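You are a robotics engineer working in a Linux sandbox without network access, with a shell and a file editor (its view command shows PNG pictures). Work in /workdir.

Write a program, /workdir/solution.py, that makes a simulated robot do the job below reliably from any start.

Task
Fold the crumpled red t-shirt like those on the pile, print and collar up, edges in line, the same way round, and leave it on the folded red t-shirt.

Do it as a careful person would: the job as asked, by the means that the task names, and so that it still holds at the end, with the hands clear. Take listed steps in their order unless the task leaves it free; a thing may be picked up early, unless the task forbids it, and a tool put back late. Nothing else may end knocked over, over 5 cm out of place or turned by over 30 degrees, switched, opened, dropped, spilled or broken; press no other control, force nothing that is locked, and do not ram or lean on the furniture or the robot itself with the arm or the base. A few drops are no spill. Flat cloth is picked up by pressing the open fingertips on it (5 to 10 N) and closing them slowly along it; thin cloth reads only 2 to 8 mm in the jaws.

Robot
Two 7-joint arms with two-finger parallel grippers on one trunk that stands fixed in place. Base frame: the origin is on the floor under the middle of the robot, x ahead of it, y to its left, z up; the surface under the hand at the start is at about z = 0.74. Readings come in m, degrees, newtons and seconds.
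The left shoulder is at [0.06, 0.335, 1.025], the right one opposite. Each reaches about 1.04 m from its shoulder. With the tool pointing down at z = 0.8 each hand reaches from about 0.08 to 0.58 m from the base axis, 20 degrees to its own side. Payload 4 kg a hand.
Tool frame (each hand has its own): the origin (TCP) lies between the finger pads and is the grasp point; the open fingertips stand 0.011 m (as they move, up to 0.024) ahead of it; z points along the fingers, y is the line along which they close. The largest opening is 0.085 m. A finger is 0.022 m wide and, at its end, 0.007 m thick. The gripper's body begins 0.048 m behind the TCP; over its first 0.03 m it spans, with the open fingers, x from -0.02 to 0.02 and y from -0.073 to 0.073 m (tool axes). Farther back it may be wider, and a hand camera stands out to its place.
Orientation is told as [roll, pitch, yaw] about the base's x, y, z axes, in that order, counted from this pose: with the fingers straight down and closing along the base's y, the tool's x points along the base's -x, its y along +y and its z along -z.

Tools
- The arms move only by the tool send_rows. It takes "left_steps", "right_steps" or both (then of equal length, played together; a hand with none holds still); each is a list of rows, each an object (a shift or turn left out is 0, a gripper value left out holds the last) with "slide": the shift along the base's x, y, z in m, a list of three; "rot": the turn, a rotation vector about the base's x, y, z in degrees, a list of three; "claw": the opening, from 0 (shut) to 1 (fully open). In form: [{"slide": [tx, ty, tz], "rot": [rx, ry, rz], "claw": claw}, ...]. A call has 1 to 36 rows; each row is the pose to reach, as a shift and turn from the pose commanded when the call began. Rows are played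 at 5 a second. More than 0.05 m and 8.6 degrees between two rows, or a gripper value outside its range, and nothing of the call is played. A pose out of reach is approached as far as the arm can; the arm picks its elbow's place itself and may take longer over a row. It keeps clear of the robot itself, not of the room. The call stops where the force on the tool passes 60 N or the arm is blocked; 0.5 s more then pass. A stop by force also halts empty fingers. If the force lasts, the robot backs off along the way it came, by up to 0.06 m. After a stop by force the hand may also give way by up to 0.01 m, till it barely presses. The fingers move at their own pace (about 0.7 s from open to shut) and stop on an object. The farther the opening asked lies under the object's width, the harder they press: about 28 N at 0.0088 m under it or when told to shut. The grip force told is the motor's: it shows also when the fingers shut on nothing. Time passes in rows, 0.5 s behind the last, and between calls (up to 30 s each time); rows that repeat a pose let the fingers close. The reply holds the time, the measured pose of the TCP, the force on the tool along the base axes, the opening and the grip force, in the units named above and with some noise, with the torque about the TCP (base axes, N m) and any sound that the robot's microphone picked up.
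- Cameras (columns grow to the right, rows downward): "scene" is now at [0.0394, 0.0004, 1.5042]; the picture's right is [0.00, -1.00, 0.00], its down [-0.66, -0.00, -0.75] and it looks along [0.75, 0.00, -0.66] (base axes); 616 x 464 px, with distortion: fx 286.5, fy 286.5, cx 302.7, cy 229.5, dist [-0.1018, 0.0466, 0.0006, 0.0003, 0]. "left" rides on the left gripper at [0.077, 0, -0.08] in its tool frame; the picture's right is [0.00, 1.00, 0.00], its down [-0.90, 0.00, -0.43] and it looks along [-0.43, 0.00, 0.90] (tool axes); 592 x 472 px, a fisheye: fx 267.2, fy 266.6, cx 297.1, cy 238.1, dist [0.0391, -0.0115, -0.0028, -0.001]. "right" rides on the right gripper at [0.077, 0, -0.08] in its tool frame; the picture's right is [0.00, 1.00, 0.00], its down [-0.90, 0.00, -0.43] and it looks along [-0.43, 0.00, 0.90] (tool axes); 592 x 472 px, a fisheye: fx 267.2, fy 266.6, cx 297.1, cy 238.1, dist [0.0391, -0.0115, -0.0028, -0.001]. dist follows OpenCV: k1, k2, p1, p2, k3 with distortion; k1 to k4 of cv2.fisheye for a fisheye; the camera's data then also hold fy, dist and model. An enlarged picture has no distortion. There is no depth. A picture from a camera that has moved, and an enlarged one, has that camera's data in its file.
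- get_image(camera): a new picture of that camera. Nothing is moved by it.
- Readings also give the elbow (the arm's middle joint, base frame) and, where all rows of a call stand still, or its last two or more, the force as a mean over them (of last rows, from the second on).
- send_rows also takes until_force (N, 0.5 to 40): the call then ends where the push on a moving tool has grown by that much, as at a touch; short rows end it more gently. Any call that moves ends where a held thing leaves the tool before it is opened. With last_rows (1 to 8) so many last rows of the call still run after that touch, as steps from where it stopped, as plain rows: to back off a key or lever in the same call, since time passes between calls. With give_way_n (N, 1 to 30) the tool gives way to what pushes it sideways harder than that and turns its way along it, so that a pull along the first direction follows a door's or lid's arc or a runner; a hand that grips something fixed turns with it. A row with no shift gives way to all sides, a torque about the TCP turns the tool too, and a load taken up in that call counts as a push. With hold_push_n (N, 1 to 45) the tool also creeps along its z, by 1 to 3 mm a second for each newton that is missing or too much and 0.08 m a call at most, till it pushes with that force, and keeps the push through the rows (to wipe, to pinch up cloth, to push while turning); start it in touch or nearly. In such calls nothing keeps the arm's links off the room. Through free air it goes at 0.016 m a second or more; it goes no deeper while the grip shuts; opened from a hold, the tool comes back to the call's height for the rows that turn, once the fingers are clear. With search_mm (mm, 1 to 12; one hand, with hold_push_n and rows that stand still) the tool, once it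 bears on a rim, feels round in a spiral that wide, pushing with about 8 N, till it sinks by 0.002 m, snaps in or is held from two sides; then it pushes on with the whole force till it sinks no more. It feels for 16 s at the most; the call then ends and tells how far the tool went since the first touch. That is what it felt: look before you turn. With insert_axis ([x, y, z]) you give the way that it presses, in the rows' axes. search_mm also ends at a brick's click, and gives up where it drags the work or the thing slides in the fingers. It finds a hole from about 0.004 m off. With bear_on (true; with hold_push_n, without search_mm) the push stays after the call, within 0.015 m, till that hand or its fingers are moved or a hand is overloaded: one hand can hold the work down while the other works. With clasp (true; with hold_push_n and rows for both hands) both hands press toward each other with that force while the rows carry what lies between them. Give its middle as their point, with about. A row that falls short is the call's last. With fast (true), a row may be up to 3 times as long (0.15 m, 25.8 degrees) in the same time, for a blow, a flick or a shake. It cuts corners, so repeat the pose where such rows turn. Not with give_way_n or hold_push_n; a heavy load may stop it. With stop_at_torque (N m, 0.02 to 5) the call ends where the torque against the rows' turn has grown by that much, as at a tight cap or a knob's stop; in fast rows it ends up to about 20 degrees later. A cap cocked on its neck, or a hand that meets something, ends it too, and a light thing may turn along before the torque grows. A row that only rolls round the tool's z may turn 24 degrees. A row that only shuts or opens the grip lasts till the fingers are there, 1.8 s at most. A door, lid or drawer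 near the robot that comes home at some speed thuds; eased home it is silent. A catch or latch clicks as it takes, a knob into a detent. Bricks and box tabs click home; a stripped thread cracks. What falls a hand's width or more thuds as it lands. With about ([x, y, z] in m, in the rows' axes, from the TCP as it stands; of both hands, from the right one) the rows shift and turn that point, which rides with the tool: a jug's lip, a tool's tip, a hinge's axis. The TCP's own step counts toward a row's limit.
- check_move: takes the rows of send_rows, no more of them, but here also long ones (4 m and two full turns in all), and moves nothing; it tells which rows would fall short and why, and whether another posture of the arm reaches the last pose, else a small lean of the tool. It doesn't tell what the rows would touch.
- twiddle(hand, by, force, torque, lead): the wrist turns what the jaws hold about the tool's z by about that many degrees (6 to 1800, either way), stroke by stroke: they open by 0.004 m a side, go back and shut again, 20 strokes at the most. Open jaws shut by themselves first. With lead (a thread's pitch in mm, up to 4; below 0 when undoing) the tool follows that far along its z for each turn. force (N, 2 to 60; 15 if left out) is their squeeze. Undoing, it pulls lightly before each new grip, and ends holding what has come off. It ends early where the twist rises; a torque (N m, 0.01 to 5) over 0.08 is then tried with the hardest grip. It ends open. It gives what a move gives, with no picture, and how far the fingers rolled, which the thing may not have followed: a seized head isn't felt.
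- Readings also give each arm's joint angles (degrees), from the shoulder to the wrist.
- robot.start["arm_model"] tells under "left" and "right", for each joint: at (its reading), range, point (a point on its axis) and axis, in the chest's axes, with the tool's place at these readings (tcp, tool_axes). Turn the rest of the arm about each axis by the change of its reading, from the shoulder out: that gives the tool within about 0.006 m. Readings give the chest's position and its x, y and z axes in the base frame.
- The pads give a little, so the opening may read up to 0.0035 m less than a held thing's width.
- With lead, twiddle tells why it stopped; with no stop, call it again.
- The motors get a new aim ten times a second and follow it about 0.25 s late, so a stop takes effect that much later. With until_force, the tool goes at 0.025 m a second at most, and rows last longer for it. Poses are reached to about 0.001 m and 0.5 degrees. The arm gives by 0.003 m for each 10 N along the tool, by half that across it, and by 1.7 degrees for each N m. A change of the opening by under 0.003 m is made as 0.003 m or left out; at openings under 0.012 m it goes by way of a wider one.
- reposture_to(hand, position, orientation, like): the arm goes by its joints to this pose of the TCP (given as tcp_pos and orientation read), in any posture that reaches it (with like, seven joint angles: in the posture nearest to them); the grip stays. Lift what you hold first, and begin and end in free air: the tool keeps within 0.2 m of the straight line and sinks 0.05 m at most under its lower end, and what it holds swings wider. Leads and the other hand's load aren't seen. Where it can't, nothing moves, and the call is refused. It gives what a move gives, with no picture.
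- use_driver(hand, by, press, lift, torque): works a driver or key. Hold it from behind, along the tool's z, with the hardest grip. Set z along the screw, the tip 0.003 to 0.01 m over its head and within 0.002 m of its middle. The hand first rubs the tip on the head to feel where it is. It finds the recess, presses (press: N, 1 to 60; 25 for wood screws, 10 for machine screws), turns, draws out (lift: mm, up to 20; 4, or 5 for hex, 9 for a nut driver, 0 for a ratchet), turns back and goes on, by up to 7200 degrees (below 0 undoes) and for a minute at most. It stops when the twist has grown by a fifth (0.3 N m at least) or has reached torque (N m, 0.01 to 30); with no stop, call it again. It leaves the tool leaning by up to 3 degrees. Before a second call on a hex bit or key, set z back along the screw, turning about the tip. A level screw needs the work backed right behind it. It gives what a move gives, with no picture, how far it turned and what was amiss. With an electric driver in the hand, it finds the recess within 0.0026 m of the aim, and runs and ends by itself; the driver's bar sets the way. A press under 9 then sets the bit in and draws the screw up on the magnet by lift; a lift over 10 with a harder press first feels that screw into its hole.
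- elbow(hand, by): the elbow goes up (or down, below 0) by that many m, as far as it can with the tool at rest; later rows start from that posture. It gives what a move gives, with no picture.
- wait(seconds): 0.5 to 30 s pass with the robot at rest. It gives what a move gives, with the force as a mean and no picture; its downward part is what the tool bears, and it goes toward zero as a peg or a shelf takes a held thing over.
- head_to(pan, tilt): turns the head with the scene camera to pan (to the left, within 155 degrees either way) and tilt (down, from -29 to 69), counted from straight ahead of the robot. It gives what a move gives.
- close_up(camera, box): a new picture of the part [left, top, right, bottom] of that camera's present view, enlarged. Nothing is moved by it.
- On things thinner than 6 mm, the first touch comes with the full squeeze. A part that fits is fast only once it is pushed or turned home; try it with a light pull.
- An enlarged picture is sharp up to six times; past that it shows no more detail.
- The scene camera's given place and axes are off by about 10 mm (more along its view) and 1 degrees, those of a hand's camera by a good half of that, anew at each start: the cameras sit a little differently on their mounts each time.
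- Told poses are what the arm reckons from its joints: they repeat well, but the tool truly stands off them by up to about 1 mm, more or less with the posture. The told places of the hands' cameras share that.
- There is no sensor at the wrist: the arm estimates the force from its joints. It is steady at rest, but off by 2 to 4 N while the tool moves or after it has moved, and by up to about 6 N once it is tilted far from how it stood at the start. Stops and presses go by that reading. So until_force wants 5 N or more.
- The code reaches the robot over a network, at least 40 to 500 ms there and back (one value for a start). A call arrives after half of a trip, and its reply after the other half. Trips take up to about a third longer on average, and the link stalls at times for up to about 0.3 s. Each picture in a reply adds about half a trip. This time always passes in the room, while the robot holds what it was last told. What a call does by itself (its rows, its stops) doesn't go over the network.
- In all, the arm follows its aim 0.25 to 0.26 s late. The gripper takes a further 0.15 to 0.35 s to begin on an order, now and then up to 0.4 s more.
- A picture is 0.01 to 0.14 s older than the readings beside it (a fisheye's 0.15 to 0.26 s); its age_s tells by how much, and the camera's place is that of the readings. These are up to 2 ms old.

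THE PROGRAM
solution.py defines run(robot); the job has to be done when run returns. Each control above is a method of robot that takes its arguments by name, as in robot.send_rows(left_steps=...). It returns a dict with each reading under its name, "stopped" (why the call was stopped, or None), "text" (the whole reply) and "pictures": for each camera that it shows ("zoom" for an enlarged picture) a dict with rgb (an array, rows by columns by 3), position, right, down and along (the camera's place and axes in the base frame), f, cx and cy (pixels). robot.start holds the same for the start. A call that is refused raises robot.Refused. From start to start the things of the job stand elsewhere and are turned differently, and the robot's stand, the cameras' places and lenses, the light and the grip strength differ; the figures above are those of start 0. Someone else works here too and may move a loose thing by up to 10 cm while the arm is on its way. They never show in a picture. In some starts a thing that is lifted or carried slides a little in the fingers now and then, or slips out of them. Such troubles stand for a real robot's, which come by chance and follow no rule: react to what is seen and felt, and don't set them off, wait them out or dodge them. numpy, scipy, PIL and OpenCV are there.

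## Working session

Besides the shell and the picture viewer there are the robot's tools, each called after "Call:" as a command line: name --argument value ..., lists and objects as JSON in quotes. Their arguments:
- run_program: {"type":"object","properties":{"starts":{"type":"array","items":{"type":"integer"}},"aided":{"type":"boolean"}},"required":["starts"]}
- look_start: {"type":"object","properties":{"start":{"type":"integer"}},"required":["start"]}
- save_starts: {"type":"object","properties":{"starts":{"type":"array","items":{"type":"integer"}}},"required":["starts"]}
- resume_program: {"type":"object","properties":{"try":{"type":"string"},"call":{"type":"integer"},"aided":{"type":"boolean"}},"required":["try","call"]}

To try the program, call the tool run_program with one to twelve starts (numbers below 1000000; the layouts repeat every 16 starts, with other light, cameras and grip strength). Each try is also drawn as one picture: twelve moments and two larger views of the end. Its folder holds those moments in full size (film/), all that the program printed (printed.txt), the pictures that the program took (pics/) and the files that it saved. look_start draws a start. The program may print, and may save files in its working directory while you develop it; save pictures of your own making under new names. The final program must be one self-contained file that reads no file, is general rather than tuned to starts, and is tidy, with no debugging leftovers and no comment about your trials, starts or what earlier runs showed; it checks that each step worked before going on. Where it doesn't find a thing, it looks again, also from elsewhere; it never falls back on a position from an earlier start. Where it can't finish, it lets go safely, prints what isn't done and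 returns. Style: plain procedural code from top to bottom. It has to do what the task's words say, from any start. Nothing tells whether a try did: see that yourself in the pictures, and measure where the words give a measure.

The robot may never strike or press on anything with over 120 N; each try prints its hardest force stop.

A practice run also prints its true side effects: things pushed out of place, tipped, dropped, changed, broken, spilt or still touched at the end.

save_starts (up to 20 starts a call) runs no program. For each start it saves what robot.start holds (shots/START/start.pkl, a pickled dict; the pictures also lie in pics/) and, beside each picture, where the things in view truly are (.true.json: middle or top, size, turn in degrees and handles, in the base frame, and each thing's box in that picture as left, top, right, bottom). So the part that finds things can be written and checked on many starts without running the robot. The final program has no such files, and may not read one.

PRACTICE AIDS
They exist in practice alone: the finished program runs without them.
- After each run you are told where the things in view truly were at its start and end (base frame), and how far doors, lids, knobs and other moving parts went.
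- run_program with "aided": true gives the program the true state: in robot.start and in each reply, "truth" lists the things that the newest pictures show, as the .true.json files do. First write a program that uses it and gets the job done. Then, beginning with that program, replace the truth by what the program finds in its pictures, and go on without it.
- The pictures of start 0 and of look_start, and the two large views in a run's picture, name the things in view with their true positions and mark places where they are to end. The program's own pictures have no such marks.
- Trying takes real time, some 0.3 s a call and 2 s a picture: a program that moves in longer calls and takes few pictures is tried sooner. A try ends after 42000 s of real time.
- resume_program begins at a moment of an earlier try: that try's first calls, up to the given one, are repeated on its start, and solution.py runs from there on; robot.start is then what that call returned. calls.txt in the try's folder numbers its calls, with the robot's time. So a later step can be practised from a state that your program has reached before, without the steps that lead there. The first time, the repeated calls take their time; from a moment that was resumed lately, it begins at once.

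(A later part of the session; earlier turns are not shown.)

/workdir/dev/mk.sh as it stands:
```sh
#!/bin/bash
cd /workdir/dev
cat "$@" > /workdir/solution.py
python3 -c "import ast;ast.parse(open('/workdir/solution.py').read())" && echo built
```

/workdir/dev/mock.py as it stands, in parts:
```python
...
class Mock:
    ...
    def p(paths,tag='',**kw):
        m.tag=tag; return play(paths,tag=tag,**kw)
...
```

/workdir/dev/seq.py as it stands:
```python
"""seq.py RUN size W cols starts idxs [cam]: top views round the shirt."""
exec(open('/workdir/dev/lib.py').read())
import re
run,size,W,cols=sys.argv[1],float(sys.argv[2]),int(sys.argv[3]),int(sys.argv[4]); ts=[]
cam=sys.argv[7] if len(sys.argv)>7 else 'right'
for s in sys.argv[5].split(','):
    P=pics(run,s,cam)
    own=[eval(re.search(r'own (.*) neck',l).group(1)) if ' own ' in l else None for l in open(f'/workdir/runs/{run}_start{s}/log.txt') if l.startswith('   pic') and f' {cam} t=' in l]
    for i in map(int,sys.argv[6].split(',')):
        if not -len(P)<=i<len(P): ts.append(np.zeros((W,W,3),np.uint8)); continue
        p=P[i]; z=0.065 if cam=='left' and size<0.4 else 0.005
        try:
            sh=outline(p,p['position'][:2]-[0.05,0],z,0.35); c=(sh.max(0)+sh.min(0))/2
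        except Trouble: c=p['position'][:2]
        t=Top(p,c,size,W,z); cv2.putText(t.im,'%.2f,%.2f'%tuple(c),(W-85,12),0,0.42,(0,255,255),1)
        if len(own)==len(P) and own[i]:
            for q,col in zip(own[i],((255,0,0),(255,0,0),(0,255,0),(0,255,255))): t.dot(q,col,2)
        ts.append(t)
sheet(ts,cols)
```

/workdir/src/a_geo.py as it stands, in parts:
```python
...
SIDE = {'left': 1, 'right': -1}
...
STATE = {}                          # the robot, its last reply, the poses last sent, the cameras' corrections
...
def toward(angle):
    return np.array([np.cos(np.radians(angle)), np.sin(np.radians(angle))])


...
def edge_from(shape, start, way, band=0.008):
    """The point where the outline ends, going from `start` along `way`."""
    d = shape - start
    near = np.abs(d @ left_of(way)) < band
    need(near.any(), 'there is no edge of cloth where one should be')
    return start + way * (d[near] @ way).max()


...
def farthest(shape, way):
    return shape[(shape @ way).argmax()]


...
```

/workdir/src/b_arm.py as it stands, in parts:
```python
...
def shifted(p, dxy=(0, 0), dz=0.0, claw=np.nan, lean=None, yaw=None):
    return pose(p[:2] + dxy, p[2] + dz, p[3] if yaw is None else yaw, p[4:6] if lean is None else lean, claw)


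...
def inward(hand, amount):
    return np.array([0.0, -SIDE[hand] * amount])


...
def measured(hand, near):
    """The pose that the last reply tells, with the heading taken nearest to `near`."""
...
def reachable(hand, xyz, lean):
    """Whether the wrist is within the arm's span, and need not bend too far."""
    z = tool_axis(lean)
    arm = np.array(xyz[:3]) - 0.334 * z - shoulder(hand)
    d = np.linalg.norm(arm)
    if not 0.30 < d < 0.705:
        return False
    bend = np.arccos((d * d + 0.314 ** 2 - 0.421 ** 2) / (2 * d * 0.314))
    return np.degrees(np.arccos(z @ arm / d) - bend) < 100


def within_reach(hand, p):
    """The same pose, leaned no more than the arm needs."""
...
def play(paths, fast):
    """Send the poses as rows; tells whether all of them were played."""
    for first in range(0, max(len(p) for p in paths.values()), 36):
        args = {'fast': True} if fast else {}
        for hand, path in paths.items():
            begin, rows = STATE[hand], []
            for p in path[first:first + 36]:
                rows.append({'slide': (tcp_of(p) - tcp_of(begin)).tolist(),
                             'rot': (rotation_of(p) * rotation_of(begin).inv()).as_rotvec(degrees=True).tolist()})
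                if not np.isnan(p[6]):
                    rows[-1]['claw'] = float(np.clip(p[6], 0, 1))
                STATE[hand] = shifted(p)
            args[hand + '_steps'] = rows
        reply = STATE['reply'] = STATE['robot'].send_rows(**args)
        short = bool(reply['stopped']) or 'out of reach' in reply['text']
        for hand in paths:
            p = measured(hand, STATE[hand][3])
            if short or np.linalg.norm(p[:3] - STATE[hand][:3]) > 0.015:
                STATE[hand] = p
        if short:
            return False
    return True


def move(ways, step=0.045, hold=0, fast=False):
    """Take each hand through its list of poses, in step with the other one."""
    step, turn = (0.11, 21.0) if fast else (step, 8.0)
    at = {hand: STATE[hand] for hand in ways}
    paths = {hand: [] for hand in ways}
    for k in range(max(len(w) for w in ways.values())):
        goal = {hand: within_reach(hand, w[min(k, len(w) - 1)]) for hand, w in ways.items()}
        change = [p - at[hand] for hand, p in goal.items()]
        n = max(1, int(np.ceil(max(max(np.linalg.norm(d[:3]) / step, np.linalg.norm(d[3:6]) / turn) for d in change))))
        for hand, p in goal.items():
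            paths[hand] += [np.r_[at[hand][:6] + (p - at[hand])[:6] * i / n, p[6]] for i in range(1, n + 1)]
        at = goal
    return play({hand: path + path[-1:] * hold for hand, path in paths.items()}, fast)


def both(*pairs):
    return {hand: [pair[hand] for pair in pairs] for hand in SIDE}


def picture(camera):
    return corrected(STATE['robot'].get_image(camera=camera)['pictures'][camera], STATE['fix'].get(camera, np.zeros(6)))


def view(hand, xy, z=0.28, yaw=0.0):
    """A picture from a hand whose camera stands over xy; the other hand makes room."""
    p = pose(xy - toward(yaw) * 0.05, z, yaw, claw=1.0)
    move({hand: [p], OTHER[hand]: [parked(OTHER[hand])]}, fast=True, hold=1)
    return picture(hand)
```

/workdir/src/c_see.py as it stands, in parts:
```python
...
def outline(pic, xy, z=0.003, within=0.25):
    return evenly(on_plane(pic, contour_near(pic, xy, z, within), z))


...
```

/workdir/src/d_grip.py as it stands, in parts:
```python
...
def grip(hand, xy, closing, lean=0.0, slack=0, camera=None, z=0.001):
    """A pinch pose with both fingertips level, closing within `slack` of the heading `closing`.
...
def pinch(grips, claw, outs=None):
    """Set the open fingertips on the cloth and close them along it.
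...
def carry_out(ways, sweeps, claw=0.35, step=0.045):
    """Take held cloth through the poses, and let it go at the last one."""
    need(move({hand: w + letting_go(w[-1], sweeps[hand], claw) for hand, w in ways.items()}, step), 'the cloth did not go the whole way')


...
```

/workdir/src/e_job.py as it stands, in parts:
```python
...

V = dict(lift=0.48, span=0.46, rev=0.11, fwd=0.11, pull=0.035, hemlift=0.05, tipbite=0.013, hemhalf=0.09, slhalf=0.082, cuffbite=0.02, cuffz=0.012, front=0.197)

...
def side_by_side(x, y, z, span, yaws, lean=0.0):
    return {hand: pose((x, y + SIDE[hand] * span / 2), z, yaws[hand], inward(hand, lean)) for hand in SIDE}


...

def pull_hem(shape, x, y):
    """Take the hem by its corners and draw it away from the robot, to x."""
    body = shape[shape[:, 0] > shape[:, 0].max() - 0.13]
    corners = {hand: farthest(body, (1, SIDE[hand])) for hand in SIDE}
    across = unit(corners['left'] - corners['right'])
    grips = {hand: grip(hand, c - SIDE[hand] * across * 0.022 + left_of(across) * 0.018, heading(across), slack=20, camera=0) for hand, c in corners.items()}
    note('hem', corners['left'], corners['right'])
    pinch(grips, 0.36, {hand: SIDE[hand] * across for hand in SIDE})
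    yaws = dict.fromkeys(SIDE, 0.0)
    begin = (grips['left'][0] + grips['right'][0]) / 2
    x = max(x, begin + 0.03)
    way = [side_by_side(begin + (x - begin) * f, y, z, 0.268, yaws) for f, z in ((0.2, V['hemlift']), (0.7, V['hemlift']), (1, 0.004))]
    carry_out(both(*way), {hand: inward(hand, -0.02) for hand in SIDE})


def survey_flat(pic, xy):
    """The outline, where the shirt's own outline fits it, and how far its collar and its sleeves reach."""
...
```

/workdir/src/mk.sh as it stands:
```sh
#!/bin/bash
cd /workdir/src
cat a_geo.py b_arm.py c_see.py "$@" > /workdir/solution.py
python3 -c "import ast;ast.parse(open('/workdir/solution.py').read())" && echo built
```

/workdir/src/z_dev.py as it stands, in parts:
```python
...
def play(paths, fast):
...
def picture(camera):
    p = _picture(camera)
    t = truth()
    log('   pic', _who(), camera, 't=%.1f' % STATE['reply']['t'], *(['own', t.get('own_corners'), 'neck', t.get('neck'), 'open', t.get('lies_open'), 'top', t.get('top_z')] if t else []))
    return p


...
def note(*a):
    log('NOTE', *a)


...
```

```bash
cd /workdir/runs; cat 017_start46/log.txt; cat 017_start46/calls.txt | cut -c1-120; cat ../dev/lib.py
```

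```text
NOTE layout 14 {'hemlift': 0.1, 'pull': 0.06}
[find_shirts] t=3.0 real=2  | l 0.420 0.440 0.280 -0 0 -0 Fz=0.8 w=0.0360 | r 0.420 -0.439 0.280 0 -0 -0 Fz=2.0 w=0.0352
   pic find_shirts scene t=3.0 own [[0.544, -0.319, 0.741], [0.596, -0.278, 0.741], [0.629, -0.251, 0.745], [0.484, -0.375, 0.741]] neck [0.662, -0.285, 0.741] open 0.24 top 0.813
[view] t=6.6 real=5  | r 0.494 -0.291 0.280 -0 -0 0 Fz=1.3 w=0.0851 | l 0.420 0.440 0.280 -0 0 -0 Fz=0.6 w=0.0360
   pic view right t=6.6 own [[0.544, -0.319, 0.741], [0.596, -0.278, 0.741], [0.629, -0.251, 0.745], [0.484, -0.375, 0.741]] neck [0.662, -0.285, 0.741] open 0.24 top 0.813
NOTE edge 0.267 collar [0.307, -0.118]
[pinch<draw_out] t=8.7 real=8  | r 0.473 -0.391 0.059 45 -0 0 Fz=3.1 w=0.0424
[pinch<draw_out] t=17.3 real=182  | r 0.473 -0.390 0.003 45 0 0 Fz=1.5 w=0.0048
[draw_out] t=21.3 real=270  | r 0.516 -0.303 0.481 -38 12 1 Fz=-0.2 w=0.0045
[carry_out<draw_out] t=28.1 real=385  | r 0.447 0.089 0.101 -80 -0 -0 Fz=1.2 w=0.0296
[view] t=30.6 real=387  | r 0.460 -0.179 0.280 -0 0 -0 Fz=1.1 w=0.0851 | l 0.420 0.440 0.280 -0 0 -0 Fz=3.4 w=0.0360
   pic view right t=30.6 own [[0.46, -0.124, 0.748], [0.625, -0.242, 0.741], [0.417, -0.363, 0.752], [0.45, 0.05, 0.744]] neck [0.438, -0.153, 0.742] open 0.49 top 0.779
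NOTE tips [0.439, 0.091] [0.426, -0.367] 0.458
[pinch<spread] t=33.1 real=390  | l 0.438 0.078 0.058 -92 -0 0 Fz=2.0 w=0.0392 | r 0.425 -0.354 0.058 -91 -0 -0 Fz=1.5 w=0.0384
[pinch<spread] t=37.3 real=465  | l 0.438 0.078 0.003 -92 0 -0 Fz=-0.4 w=0.0040 | r 0.426 -0.354 0.003 -91 0 0 Fz=0.6 w=0.0035
[spread] t=40.7 real=536  | l 0.606 0.112 0.390 -90 0 -20 Fz=1.2 w=0.0040 | r 0.606 -0.348 0.390 -90 5 20 Fz=-0.7 w=0.0035
   pic spread scene t=40.7 own [[0.595, 0.066, 0.863], [0.603, -0.225, 0.833], [0.606, -0.361, 1.129], [0.598, 0.079, 1.141]] neck [0.584, -0.109, 1.052] open 0.13 top 1.16
[carry_out<spread] t=48.2 real=666  | l 0.416 0.141 0.101 -90 0 -0 Fz=0.9 w=0.0296 | r 0.416 -0.377 0.100 -90 0 0 Fz=-0.4 w=0.0296
[view] t=50.4 real=668  | r 0.506 -0.118 0.280 -0 -0 0 Fz=0.4 w=0.0851 | l 0.420 0.440 0.281 0 -0 -0 Fz=2.1 w=0.0355
   pic view right t=50.4 own [[0.534, 0.065, 0.743], [0.561, -0.237, 0.742], [0.413, -0.359, 0.747], [0.402, 0.08, 0.758]] neck [0.326, -0.115, 0.744] open 0.54 top 0.777
NOTE hem [0.532, 0.068] [0.56, -0.235]
[pinch<pull_hem] t=53.4 real=671  | l 0.514 0.060 0.060 5 0 0 Fz=1.1 w=0.0307 | r 0.542 -0.229 0.060 5 -0 -0 Fz=-0.7 w=0.0304
[pinch<pull_hem] t=56.9 real=720  | l 0.516 0.045 0.003 5 -0 -0 Fz=2.7 w=0.0029 | r 0.540 -0.214 0.004 5 0 0 Fz=3.4 w=0.0024
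[carry_out<pull_hem] t=61.9 real=799  | l 0.793 0.038 0.097 -0 16 -7 Fz=-0.1 w=0.0296 | r 0.793 -0.274 0.096 -0 8 1 Fz=-1.1 w=0.0291
[view] t=64.5 real=801  | r 0.613 -0.118 0.281 0 0 -0 Fz=0.7 w=0.0848 | l 0.419 0.440 0.280 0 0 -0 Fz=0.9 w=0.0355
   pic view right t=64.5 own [[0.814, 0.021, 0.742], [0.809, -0.268, 0.748], [0.638, -0.376, 0.748], [0.675, 0.068, 0.757]] neck [0.582, -0.126, 0.743] open 0.55 top 0.773
NOTE flat [0.989, -0.169] 166.918 [0.281, 0.187, 0.283] area 0.079 print 0.0
NOTE hem [0.814, 0.034] [0.815, -0.267]
[pinch<pull_hem] t=67.5 real=804  | l 0.801 0.025 0.073 -5 20 -2 Fz=2.3 w=0.0307 | r 0.796 -0.260 0.061 -0 8 -0 Fz=0.9 w=0.0304
[pinch<pull_hem] t=70.2 real=838  | l 0.796 0.012 0.006 -5 20 -2 Fz=-0.2 w=0.0029 | r 0.796 -0.245 0.004 -0 8 -0 Fz=0.1 w=0.0024
[carry_out<pull_hem] t=72.2 real=875  | l 0.883 0.016 0.100 0 26 -10 Fz=-0.6 w=0.0029 | r 0.900 -0.251 0.099 0 28 3 Fz=0.6 w=0.0024
     ! left hand out of reach, approached as far as the arm can: row 4 (row 4: the arm is stretched; short by 0.019 m and 3.0 degrees)
TROUBLE carry_out<pull_hem the cloth did not go the whole way
1 3.0 s send_rows
2 4.4 s head_to
3 4.6 s get_image
4 6.6 s send_rows
5 6.8 s get_image
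6 8.7 s send_rows
7 17.3 s send_rows
8 21.3 s send_rows
9 28.1 s send_rows
10 30.6 s send_rows
11 30.9 s get_image
12 33.1 s send_rows
13 37.3 s send_rows
14 40.7 s send_rows
15 41.0 s get_image
16 48.2 s send_rows
17 50.4 s send_rows
18 50.7 s get_image
19 53.4 s send_rows
20 56.9 s send_rows
21 61.9 s send_rows
22 64.5 s send_rows
23 64.7 s get_image
24 67.5 s send_rows
25 70.2 s send_rows
26 72.2 s send_rows
import glob, json, sys
for _f in ('a_geo','b_arm','c_see'): exec(open(f'/workdir/src/{_f}.py').read())
def load(path):
    d=json.load(open(path.replace('.png','.json')))
    d={k:(np.array(v) if isinstance(v,list) else v) for k,v in d.items()}
    d['rgb']=cv2.imread(path)[:,:,::-1].copy(); d['name']=path.split('/')[-3][9:]+':'+path.split('/')[-1][:5]
    return d
def pics(run,s,cam):
    fs=sorted(glob.glob(f'/workdir/runs/{run}_start{s}/pics/*_{cam}.png'))
    return [load(f) for f in fs if not f.split('/')[-1].startswith('000')]
class Top:
    def __init__(s,pic,c,size,W,z,gain=1.3):
        s.c=np.array(c,float); s.r=size/W; s.W=W
        s.im=np.clip(colours_at(pic,grid(s.c,toward(180),size,size,s.r),z)*gain,0,255).astype(np.uint8)[:W,:W,::-1].copy()
        cv2.putText(s.im,pic['name'],(2,12),0,0.42,(0,255,255),1)
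    def px(s,p):
        q=(s.c-np.array(p)[...,:2])/s.r+s.W/2; return q[...,::-1].round().astype(np.int32)
    def line(s,p,col=(0,255,255),closed=True): cv2.polylines(s.im,[s.px(p)],closed,col,1)
    def dot(s,p,col=(255,255,0),r=3): cv2.circle(s.im,tuple(int(v) for v in s.px(p)),r,col,1)
def sheet(ts,cols):
    ims=[t.im if hasattr(t,'im') else t for t in ts]
    while len(ims)%cols: ims.append(ims[0]*0)
    cv2.imwrite('/tmp/m.png',np.vstack([np.hstack(ims[i:i+cols]) for i in range(0,len(ims),cols)]))
def things(s): return json.load(open(f'/workdir/shots/{s%16}/pics/000_scene.true.json'))['things']
```

```bash
cd /workdir/dev; python3 seq.py 017 0.6 300 6 32,33,34,37,39,40,44,46,47 2,3; nproc; free -g
```

```text
2
               total        used        free      shared  buff/cache   available
Mem:               3           0           3           0           0           3
Swap:              0           0           0
```

View /tmp/m.png

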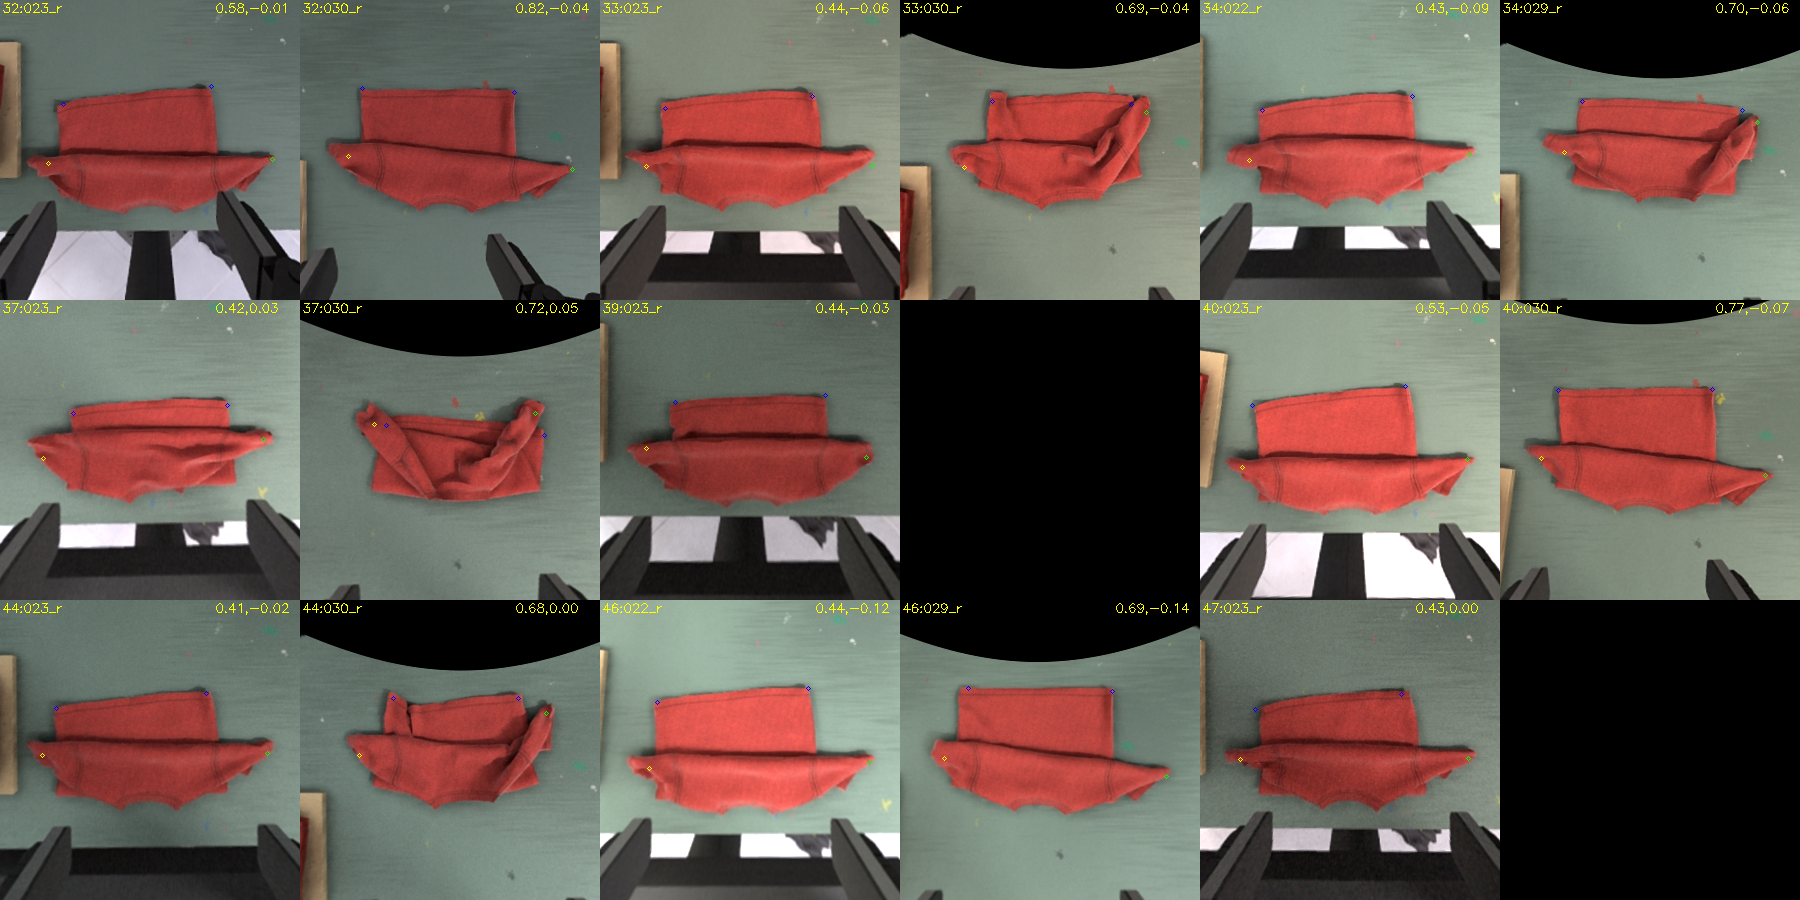

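```bash
cd /workdir/src && python3 - <<'E'
import re
s=open('b_arm.py').read()
old=s[s.index("        for hand in paths:\n            p = measured"):s.index("def both(")]
new='''        if short:
            STATE.update({hand: measured(hand, STATE[hand][3]) for hand in paths})
            return False
    return True


def between(hand, p, q, n):
    """n poses from p to q, each leaned as far as the arm needs."""
    return [within_reach(hand, np.r_[p[:6] + (q - p)[:6] * i / n, q[6]]) for i in range(1, n + 1)]


def move(ways, step=0.045, hold=0, fast=False):
    """Take each hand through its list of poses, in step with the other one."""
    step, turn = (0.11, 21.0) if fast else (step, 8.0)
    paths = {hand: [STATE[hand]] for hand in ways}
    for k in range(max(len(w) for w in ways.values())):
        goal = {hand: within_reach(hand, w[min(k, len(w) - 1)]) for hand, w in ways.items()}
        for n in range(1, 80):
            legs = {hand: between(hand, paths[hand][-1], p, n) for hand, p in goal.items()}
            rows = np.vstack([np.diff(paths[hand][-1:] + leg, axis=0) for hand, leg in legs.items()])
            if np.linalg.norm(rows[:, :3], axis=1).max() <= step and np.linalg.norm(rows[:, 3:6], axis=1).max() <= turn:
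                break
        for hand, leg in legs.items():
            paths[hand] += leg
    return play({hand: path[1:] + path[-1:] * hold for hand, path in paths.items()}, fast)


'''
s=s.replace(old,new).replace("0.30 < d < 0.705","0.30 < d < 0.70")
open('b_arm.py','w').write(s)
E
cat > x_d.py <<'E'


def run(robot):
    STATE.update(robot=robot, reply=robot.start, fix={})
    for hand, s in SIDE.items():
        STATE[hand] = measured(hand, -90)
    yaws = dict.fromkeys(SIDE, -90.0)
    x0, y = 0.30, -0.118
    def at(dx, z, lean=0.0):
        return side_by_side(x0 + dx, y, z, 0.46, yaws, lean)
    r = 0.235
    for k, (fwd, low) in enumerate(((0.1, 0.02), (0.06, 0.035), (0.08, 0.012))):
        move(both(at(r + 0.28, 0.39, 10)), hold=2)
        move(both(at(r + 0.24, 0.29, 10), at(r + 0.08, 0.14, 5), at(r, 0.115), at(r, 0.11), at(r + fwd * 0.6, 0.055), at(r + fwd, low)), hold=1)
        picture('scene')
        if k < 2:
            move(both(at(0.11, low)), 0.035)
            picture('scene')
            move(both(at(0.3, 0.3, 10)))
        else:
            carry_out(both(at(0.13, low), at(0.11, 0.008)), {hand: inward(hand, -0.025) for hand in SIDE}, step=0.035)
    view('right', np.array([x0 + 0.27, y]))
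    picture('scene')
E
./mk.sh d_grip.py e_job.py x_d.py z_dev.py; cat ../dev/t10.py; cat ../dev/mock.py | head -80
```

```text
built
from mock import *
os.makedirs('/tmp/mk',exist_ok=True); os.chdir('/tmp/mk')
RED=(150,55,55)
class M2(Mock):
    def get_image(s,camera):
        keep=s.r; r=Mock.get_image(s,camera); s.r=keep
        return {'pictures':r['pictures']}
for n in [int(a) for a in sys.argv[1:]] or (1,3,4,5,8,0,9,12,13):
    g=runpy.run_path('/workdir/solution.py'); G=g['run'].__globals__
    m=M2(n); T=m.start['truth']; px,py,_=T[0]['top']; c=np.array(T[1]['centre'][:2]); tw=G['toward']; f=tw(T[0]['yaw']+90); l=G['left_of'](f)
    def rect(c,f,a,b): l=G['left_of'](f); return np.array([c+f*a*i/2+l*b*j/2 for i,j in((1,1),(1,-1),(-1,-1),(-1,1))])
    P=np.array([px,py]); e=px-0.25
    base=[(np.array([[e-0.18,-0.6],[e,-0.6],[e,0.9],[e-0.18,0.9]]),0,(200,200,210)),(rect(P,f,0.22,0.18),0.054,RED),(rect(P-f*0.03,f,0.1,0.09),0.054,(220,220,220))]
    d=G['unit'](np.array(T[1]['own_corners'][3][:2])-c)
    def put(p,z=0.005): m.polys=base+[(np.array(p),z,RED)]
    put([c+tw(G['heading'](d)+a)*r for a,r in ((-10,.135),(10,.135),(50,.09),(120,.1),(180,.11),(240,.1),(300,.09))])
    def after(name,fn):
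        o=G[name]
        def w(*a,**k):
            m.tag=name; r=o(*a,**k); fn(*a); m.tag='after '+name; return r
        G[name]=w
    after('draw_out',lambda t,o,e: put([e+[0,.01],e+[.08,-.15],e+[.12,-.36],e+[.08,-.43],e+[-.04,-.3],e+[-.03,-.1]]))
    after('spread',lambda t,c: put(c+np.array([[0,0.05],[.11,.24],[.15,.15],[.29,.15],[.3,-.15],[.15,-.15],[.11,-.24],[0,-.05]])))
    mem={}
    def flat(sh,x,y): mem['h']=np.array([x+0.018,y]); put(mem['h']+G['SHIRT']*[-1,1],0.003)
    after('pull_hem',flat)
    o=G['fold_sides']
    def fs(*a):
        m.tag='sides'; o(*a); return G['evenly'](rect(mem['h']-[0.22,0],tw(0),0.435,0.175))
    G['fold_sides']=fs
    after('fold_hem',lambda sh: put(rect(mem['h']-[0.335,0],tw(0),0.2,0.18),0.012))
    after('deliver',lambda *a: put(rect(P,f,0.22,0.18),0.065))
    print('start',n); open('log.txt','w').close()
    g['run'](m); print('  t',round(m.r['t']),'calls',m.n); os.rename('log.txt',f'log{n}.txt')
"""Kinematic stand-in: checks row limits, reach and clearance with the local arm model."""
import sys, json, pickle, numpy as np, runpy, os
from scipy.spatial.transform import Rotation
sys.path.insert(0,'/workdir/dev')
import kin
def spheres(h,q):
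    P,A,pts,ax=kin.fk(h,q,True)
    x,y,z=A.T; W=P-0.3095*z
    out=[]
    def seg(a,b,r,name,n=6):
        for t in np.linspace(0,1,n): out.append((a+(b-a)*t,r,name))
    seg(pts[1],pts[3],0.055,'upper'); seg(pts[3],W,0.05,'fore'); seg(W,P-0.11*z,0.047,'wrist')
    seg(P-0.065*z-0.045*y,P-0.065*z+0.045*y,0.024,'link',4); seg(P-0.04*z,P+0.012*z,0.016,'finger',3)
    seg(P+0.077*x-0.09*z-0.03*y,P+0.077*x-0.09*z+0.03*y,0.025,'cam',3)
    return np.array([o[0] for o in out]),np.array([o[1] for o in out]),[o[2] for o in out]
class Mock:
    class Refused(Exception): pass
    def __init__(s,n,truth_fn=None):
        s.start=pickle.load(open(f'/workdir/shots/{n}/start.pkl','rb'))
        s.start['truth']=json.load(open(f'/workdir/shots/{n}/pics/000_scene.true.json'))['things']
        s.r=dict(s.start); s.tf=truth_fn; s.n=0; s.tag=''; s.polys=[]; s.err=np.array([0.004,-0.003,0.005,0.006,-0.005,0.007])
        s.R={h:Rotation.from_euler('xyz',s.r[h+'_orientation'],degrees=True) for h in('left','right')}
        s.P={h:np.array(s.r[h+'_tcp_pos']) for h in s.R}
        s.q={h:np.array(s.r[h+'_joint angles']) for h in s.R}
    def send_rows(s,**k):
        s.r=dict(s.r); s.r['text']=''; s.n+=1
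        f=3 if k.get('fast') else 1
        hands=[h for h in s.R if k.get(h+'_steps')]
        n=len(k[hands[0]+'_steps']); assert n<=36 and all(len(k[h+'_steps'])==n for h in hands)
        P0,R0=dict(s.P),dict(s.R); notes={}
        def note(key,val,msg):
            if val>notes.get(key,(0,))[0]: notes[key]=(val,msg)
        for i in range(n):
            for h in hands:
                row=k[h+'_steps'][i]
                p1=P0[h]+row.get('slide',[0,0,0]); r1=Rotation.from_rotvec(row.get('rot',[0,0,0]),degrees=True)*R0[h]
                assert np.linalg.norm(p1-s.P[h])<=0.05*f and np.degrees((r1*s.R[h].inv()).magnitude())<=8.6*f,(s.n,h,i)
                s.P[h],s.R[h]=p1,r1
                s.q[h],e=kin.ik(h,p1,r1,s.q[h])
                note('s'+h,e-0.004,f'SHORT {h} row {i} by {e:.3f} at {p1.round(3)} q={s.q[h].round()}')
                note('j'+h,abs(s.q[h][6])-160,f'J7 {h} row {i} q={s.q[h].round()}')
                if 'claw' in row: s.r[h+'_gripper_width']=max(0.004,row['claw']*0.085)
            a,b=spheres('left',s.q['left']),spheres('right',s.q['right'])
            D=np.linalg.norm(a[0][:,None]-b[0][None],axis=2)-a[1][:,None]-b[1][None]
            ia,ib=np.unravel_index(D.argmin(),D.shape)
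            note('c',0.025-D.min(),f'CLOSE row {i} {D.min():.3f} {a[2][ia]}-{b[2][ib]}')
            for h,sp in (('left',a),('right',b)):
                z=np.array([p[2]-r-0.74 if nm!='finger' else 1 for p,r,nm in zip(*sp)])
                note('t'+h,0.015-z.min(),f'LOW {h} row {i} {z.min():.3f} {sp[2][z.argmin()]}')
        for v,msg in notes.values(): print('   call',s.n,s.tag,msg)
        for h in hands:
            s.r[h+'_tcp_pos']=s.P[h].tolist(); s.r[h+'_orientation']=s.R[h].as_euler('xyz',degrees=True).tolist(); s.r[h+'_joint angles']=s.q[h].tolist()
        s.r['t']+=0.2*n+0.8
        return s.r
    def head_to(s,**k): return s.r
    def close_up(s,**k): return s.r
    def get_image(s,camera):
        import cam, cv2
        pic=dict(s.start['pictures'][camera])
        if camera!='scene':
            p0=s.start['pictures'][camera]; R0=Rotation.from_euler('xyz',s.start[camera+'_orientation'],degrees=True); D=s.R[camera]*R0.inv()
            for k in ('right','down','along'): pic[k]=D.apply(p0[k])
            pic['position']=s.P[camera]+D.apply(p0['position']-np.array(s.start[camera+'_tcp_pos']))
        ax=np.array([pic['right'],pic['down'],pic['along']]); n=Rotation.from_rotvec(s.err[3:]).as_matrix()@ax
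        true=dict(pic,right=n[0],down=n[1],along=n[2],position=pic['position']+s.err[:3]@ax)
        im=np.zeros_like(pic['rgb']); im[:]=(80,92,85)
        for poly,z,col in s.polys:
            L=np.vstack([np.linspace(a,b,20) for a,b in zip(poly,np.roll(poly,-1,0))])
            uv=cam.project(true,np.c_[L,np.full(len(L),0.74+z)])
            cv2.fillPoly(im,[np.clip(uv*16,-1e6,1e6).round().astype(np.int32)],col,cv2.LINE_AA,4)
        pic['rgb']=im; s.r=dict(s.r,pictures={camera:pic})
        return s.r
def tagged(G,m):
    play=G['play']
    def p(paths,tag='',**kw):
        m.tag=tag; return play(paths,tag=tag,**kw)
    G['play']=p
```

Call:
resume_program --try "017_start46" --call 15 --aided true

```text
start 46: the program ran to its end; ended at 80 s after 19 calls; force stops 0; side effects: none; picture: runs/018_start46/film.png
truly, at the start (base frame, m): red pile top [0.516, 0.292, 0.794], turned -95.0 degrees; red t-shirt middle [0.548, -0.3, 0.766], its own corners (two of the hem, then the upper outer ends) [[0.544, -0.319, 0.741], [0.596, -0.278, 0.741], [0.629, -0.251, 0.745], [0.484, -0.375, 0.741]], the middle of its top edge [0.662, -0.285, 0.741], 24% lying open; folded red t-shirt middle [0.51, 0.288, 0.783], turned -94.0 degrees; folded red t-shirt middle [0.52, 0.287, 0.762], turned -97.0 degrees; shirt board middle [0.516, 0.292, 0.746], turned -95.0 degrees
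truly, at the end (base frame, m): red pile top [0.516, 0.292, 0.794], turned -95.0 degrees; red t-shirt middle [0.507, -0.103, 0.747], its own corners (two of the hem, then the upper outer ends) [[0.697, 0.069, 0.743], [0.721, -0.238, 0.742], [0.405, -0.358, 0.745], [0.403, 0.081, 0.744]], the middle of its top edge [0.475, -0.126, 0.742], 72% lying open; folded red t-shirt middle [0.51, 0.288, 0.783], turned -94.0 degrees; folded red t-shirt middle [0.52, 0.287, 0.762], turned -97.0 degrees; shirt board middle [0.516, 0.292, 0.746], turned -95.0 degrees
```

```bash
cd /workdir/runs/018_start46; cat log.txt | cut -c1-260; ls pics | grep png; python3 - <<'E'
import cv2,glob,numpy as np
fs=[f for f in sorted(glob.glob('pics/*_scene.png')) if not f.endswith('000_scene.png')]
ims=[cv2.resize(cv2.imread(f)[130:400,200:520],None,fx=1.4,fy=1.4) for f in fs][-6:]
while len(ims)%3: ims.append(ims[0]*0)
cv2.imwrite('/tmp/m.png',np.vstack([np.hstack(ims[i:i+3]) for i in range(0,len(ims),3)]))
E
```

```text
[] t=43.2 real=323  | l 0.815 0.112 0.389 -90 32 -19 Fz=-1.3 w=0.0035 | r 0.815 -0.347 0.390 -90 32 10 Fz=0.7 w=0.0035
[] t=47.2 real=366  | l 0.635 0.112 0.020 -90 0 -0 Fz=0.2 w=0.0035 | r 0.636 -0.347 0.020 -90 0 0 Fz=1.7 w=0.0035
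   pic _run_code scene t=47.2 own [[0.76, 0.066, 0.743], [0.791, -0.22, 0.742], [0.636, -0.36, 0.763], [0.624, 0.079, 0.762]] neck [0.547, -0.114, 0.743] open 0.55 top 0.787
[] t=49.8 real=397  | l 0.410 0.112 0.021 -90 -0 -0 Fz=2.2 w=0.0035 | r 0.410 -0.348 0.020 -90 0 0 Fz=1.0 w=0.0035
   pic _run_code scene t=49.8 own [[0.691, 0.066, 0.742], [0.717, -0.233, 0.742], [0.41, -0.36, 0.763], [0.405, 0.077, 0.758]] neck [0.491, -0.113, 0.742] open 0.72 top 0.787
[] t=53.2 real=436  | l 0.600 0.112 0.300 -90 -0 -10 Fz=0.3 w=0.0035 | r 0.600 -0.348 0.301 -90 0 10 Fz=-0.3 w=0.0035
[] t=56.3 real=469  | l 0.815 0.112 0.391 -90 32 -19 Fz=-1.0 w=0.0035 | r 0.815 -0.348 0.390 -90 32 10 Fz=1.4 w=0.0035
[] t=60.1 real=511  | l 0.595 0.112 0.035 -90 0 0 Fz=0.0 w=0.0035 | r 0.596 -0.349 0.035 -90 1 0 Fz=1.0 w=0.0035
   pic _run_code scene t=60.1 own [[0.766, 0.068, 0.743], [0.791, -0.228, 0.742], [0.595, -0.361, 0.778], [0.582, 0.082, 0.771]] neck [0.521, -0.116, 0.742] open 0.59 top 0.801
[] t=62.4 real=539  | l 0.411 0.112 0.036 -90 0 0 Fz=0.3 w=0.0035 | r 0.410 -0.349 0.035 -90 0 0 Fz=0.7 w=0.0035
   pic _run_code scene t=62.4 own [[0.689, 0.068, 0.743], [0.712, -0.234, 0.742], [0.41, -0.36, 0.778], [0.399, 0.082, 0.769]] neck [0.477, -0.119, 0.745] open 0.71 top 0.799
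[] t=65.0 real=569  | l 0.599 0.111 0.300 -90 -0 -10 Fz=0.1 w=0.0035 | r 0.600 -0.348 0.300 -90 -0 10 Fz=-0.6 w=0.0035
[] t=67.4 real=594  | l 0.815 0.112 0.391 -90 32 -20 Fz=-2.2 w=0.0035 | r 0.815 -0.349 0.391 -90 32 10 Fz=0.2 w=0.0035
[] t=71.3 real=638  | l 0.615 0.112 0.012 -90 0 0 Fz=2.1 w=0.0035 | r 0.616 -0.348 0.012 -90 0 0 Fz=0.2 w=0.0035
   pic _run_code scene t=71.3 own [[0.769, 0.07, 0.744], [0.796, -0.228, 0.742], [0.616, -0.361, 0.755], [0.598, 0.088, 0.756]] neck [0.524, -0.118, 0.742] open 0.6 top 0.779
[carry_out] t=76.6 real=676  | l 0.410 0.140 0.102 -90 -0 0 Fz=0.1 w=0.0296 | r 0.410 -0.377 0.101 -90 0 0 Fz=0.1 w=0.0296
[view] t=78.8 real=678  | r 0.520 -0.118 0.279 0 -0 0 Fz=0.7 w=0.0851 | l 0.420 0.440 0.281 -0 -0 -0 Fz=2.1 w=0.0355
   pic view right t=78.8 own [[0.697, 0.069, 0.743], [0.721, -0.238, 0.742], [0.405, -0.358, 0.745], [0.403, 0.081, 0.744]] neck [0.475, -0.126, 0.742] open 0.72 top 0.773
   pic _run_code scene t=78.8 own [[0.697, 0.069, 0.743], [0.721, -0.238, 0.742], [0.405, -0.358, 0.745], [0.403, 0.081, 0.744]] neck [0.475, -0.126, 0.742] open 0.72 top 0.773
020_scene.png
024_scene.png
026_scene.png
031_scene.png
033_scene.png
038_scene.png
042_right.png
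043_scene.png
```

View /tmp/m.png

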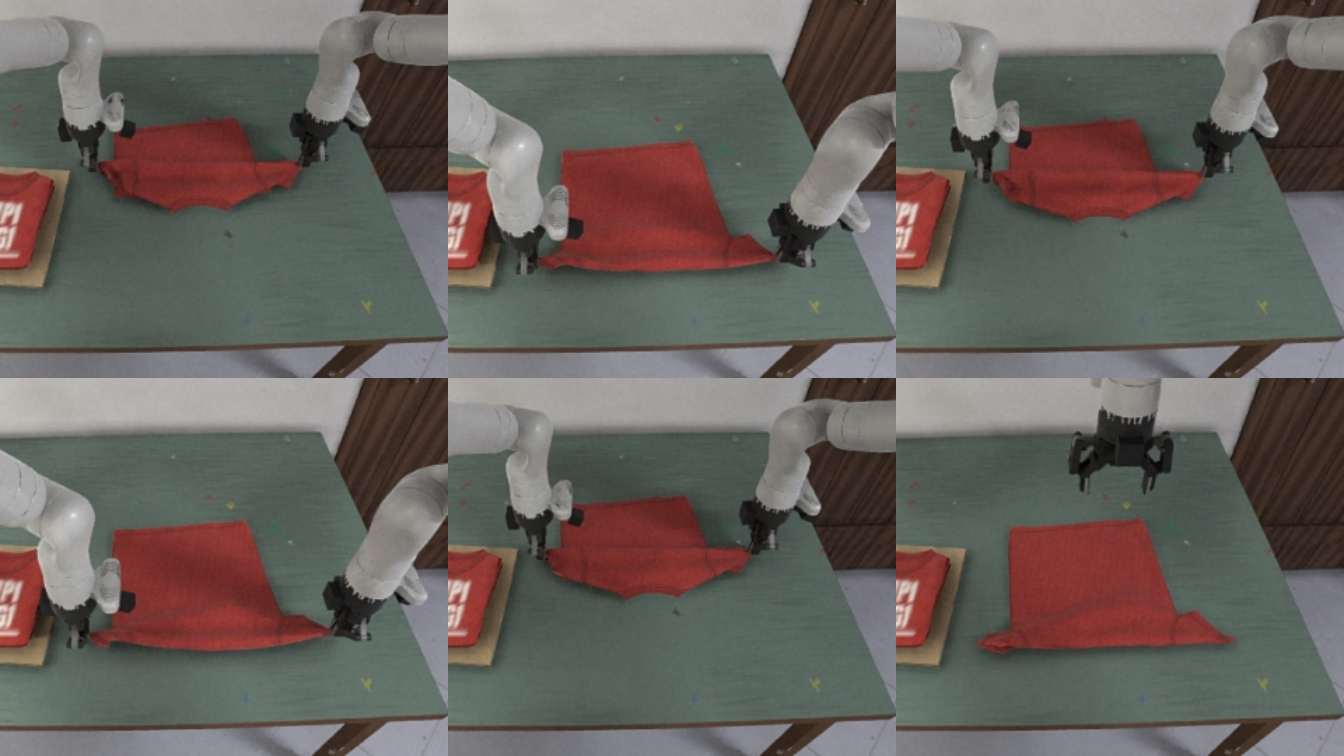

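```bash
cd /workdir/src && python3 - <<'E'
s=open('e_job.py').read()
new='''def pull_collar(shape, y, x):
    """Take the shoulders beside the collar and draw them toward the robot, till the collar is at x."""
    points = {hand: farthest(shape[np.abs(SIDE[hand] * (shape[:, 1] - y) - 0.055) < 0.04], (-1, 0)) for hand in SIDE}
    neck = (points['left'] + points['right']) / 2
    up = toward(180)
    edges = {hand: edge_from(shape, neck + (0.08, s * V['shoulder']), up, 0.004) for hand, s in SIDE.items()}
    note('collar', points['left'], points['right'], edges['left'], edges['right'])
    grips = {hand: grip(hand, e - up * 0.02, 180 - SIDE[hand] * V['shturn'], lean=16, slack=20, camera=90 * SIDE[hand]) for hand, e in edges.items()}
    pinch(grips, 0.36, dict.fromkeys(SIDE, up))
    pull = np.array([x, y]) - neck
    ways = {hand: [shifted(g, pull * f, z) for f, z in ((0.15, V['shlift']), (0.7, V['shlift']), (0.92, 0.012), (1, 0.002))] for hand, g in grips.items()}
    carry_out(ways, dict.fromkeys(SIDE, up * 0.02), step=0.035)


def pull_hem('''
s=s.replace("def pull_hem(",new,1).replace("V = dict(","V = dict(shoulder=0.085, shturn=0, shlift=0.04, ")
open('e_job.py','w').write(s)
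E
cat > x_d.py <<'E'


def run(robot):
    STATE.update(robot=robot, reply=robot.start, fix={})
    for hand, s in SIDE.items():
        STATE[hand] = measured(hand, -90)
    yaws = dict.fromkeys(SIDE, -90.0)
    x0, y = 0.30, -0.118
    def at(dx, z, lean=0.0):
        return side_by_side(x0 + dx, y, z, 0.46, yaws, lean)
    r = 0.235
    move(both(at(r + 0.28, 0.39, 10)), hold=2)
    carry_out(both(at(r + 0.24, 0.29, 10), at(r + 0.08, 0.14, 5), at(r, 0.115), at(r, 0.11), at(r + 0.04, 0.055), at(r + 0.065, 0.008)), {hand: inward(hand, -0.025) for hand in SIDE})
    c = np.array([x0 + r + 0.1, y])
    shape = outline(view('right', c + (0.05, 0)), c, 0.005)
    pull_collar(shape, y, x0)
    c = np.array([x0 + 0.2, y])
    survey_flat(view('right', c + (0.07, 0)), c)
E
./mk.sh d_grip.py e_job.py x_d.py z_dev.py
```

```text
built
```

Call:
resume_program --try "017_start46" --call 15 --aided true

```text
start 46: the program ran to its end; ended at 68 s after 9 calls; force stops 0; side effects: none; picture: runs/019_start46/film.png
truly, at the start (base frame, m): red pile top [0.516, 0.292, 0.794], turned -95.0 degrees; red t-shirt middle [0.548, -0.3, 0.766], its own corners (two of the hem, then the upper outer ends) [[0.544, -0.319, 0.741], [0.596, -0.278, 0.741], [0.629, -0.251, 0.745], [0.484, -0.375, 0.741]], the middle of its top edge [0.662, -0.285, 0.741], 24% lying open; folded red t-shirt middle [0.51, 0.288, 0.783], turned -94.0 degrees; folded red t-shirt middle [0.52, 0.287, 0.762], turned -97.0 degrees; shirt board middle [0.516, 0.292, 0.746], turned -95.0 degrees
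truly, at the end (base frame, m): red pile top [0.516, 0.292, 0.794], turned -95.0 degrees; red t-shirt middle [0.51, -0.11, 0.744], its own corners (two of the hem, then the upper outer ends) [[0.719, 0.057, 0.742], [0.739, -0.249, 0.742], [0.411, -0.357, 0.742], [0.423, 0.08, 0.741]], the middle of its top edge [0.315, -0.12, 0.742], 96% lying open; folded red t-shirt middle [0.51, 0.288, 0.783], turned -94.0 degrees; folded red t-shirt middle [0.52, 0.287, 0.762], turned -97.0 degrees; shirt board middle [0.516, 0.292, 0.746], turned -95.0 degrees
```

```bash
cd /workdir/dev; cut -c1-220 ../runs/019_start46/log.txt; python3 seq.py 019 0.6 500 2 46 0,1
```

```text
[] t=43.2 real=33  | l 0.815 0.112 0.390 -90 32 -19 Fz=-1.2 w=0.0035 | r 0.815 -0.348 0.391 -90 32 10 Fz=0.2 w=0.0035
[carry_out] t=49.4 real=93  | l 0.599 0.141 0.101 -90 -0 0 Fz=0.5 w=0.0296 | r 0.601 -0.377 0.101 -90 0 0 Fz=0.1 w=0.0296
[view] t=51.9 real=95  | r 0.635 -0.118 0.280 -0 -0 0 Fz=2.9 w=0.0851 | l 0.420 0.440 0.280 -0 -0 -0 Fz=0.8 w=0.0355
   pic view right t=51.9 own [[0.754, 0.071, 0.742], [0.791, -0.223, 0.742], [0.6, -0.359, 0.748], [0.588, 0.085, 0.758]] neck [0.52, -0.114, 0.742] open 0.6 top 0.777
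NOTE collar [0.508, -0.062] [0.51, -0.164] [0.522, -0.028] [0.526, -0.198]
[pinch<pull_collar] t=55.9 real=99  | l 0.527 -0.028 0.064 90 0 -16 Fz=0.4 w=0.0307 | r 0.532 -0.198 0.063 -90 0 16 Fz=0.5 w=0.0304
[pinch<pull_collar] t=59.3 real=132  | l 0.542 -0.029 0.006 90 -0 -16 Fz=0.5 w=0.0019 | r 0.547 -0.198 0.006 -90 -0 16 Fz=0.0 w=0.0029
[carry_out<pull_collar] t=64.5 real=174  | l 0.310 -0.033 0.099 90 0 -16 Fz=1.0 w=0.0301 | r 0.314 -0.203 0.099 -90 -1 15 Fz=-1.3 w=0.0301
[view] t=67.5 real=177  | r 0.520 -0.118 0.280 0 -0 0 Fz=1.4 w=0.0851 | l 0.420 0.440 0.280 -0 -0 -0 Fz=0.6 w=0.0355
   pic view right t=67.5 own [[0.719, 0.057, 0.742], [0.739, -0.249, 0.742], [0.411, -0.357, 0.742], [0.423, 0.08, 0.741]] neck [0.315, -0.12, 0.742] open 0.96 top 0.762
NOTE flat [0.739, -0.098] -177.446 [0.438, 0.226, 0.247] area 0.142 print 0.0
```

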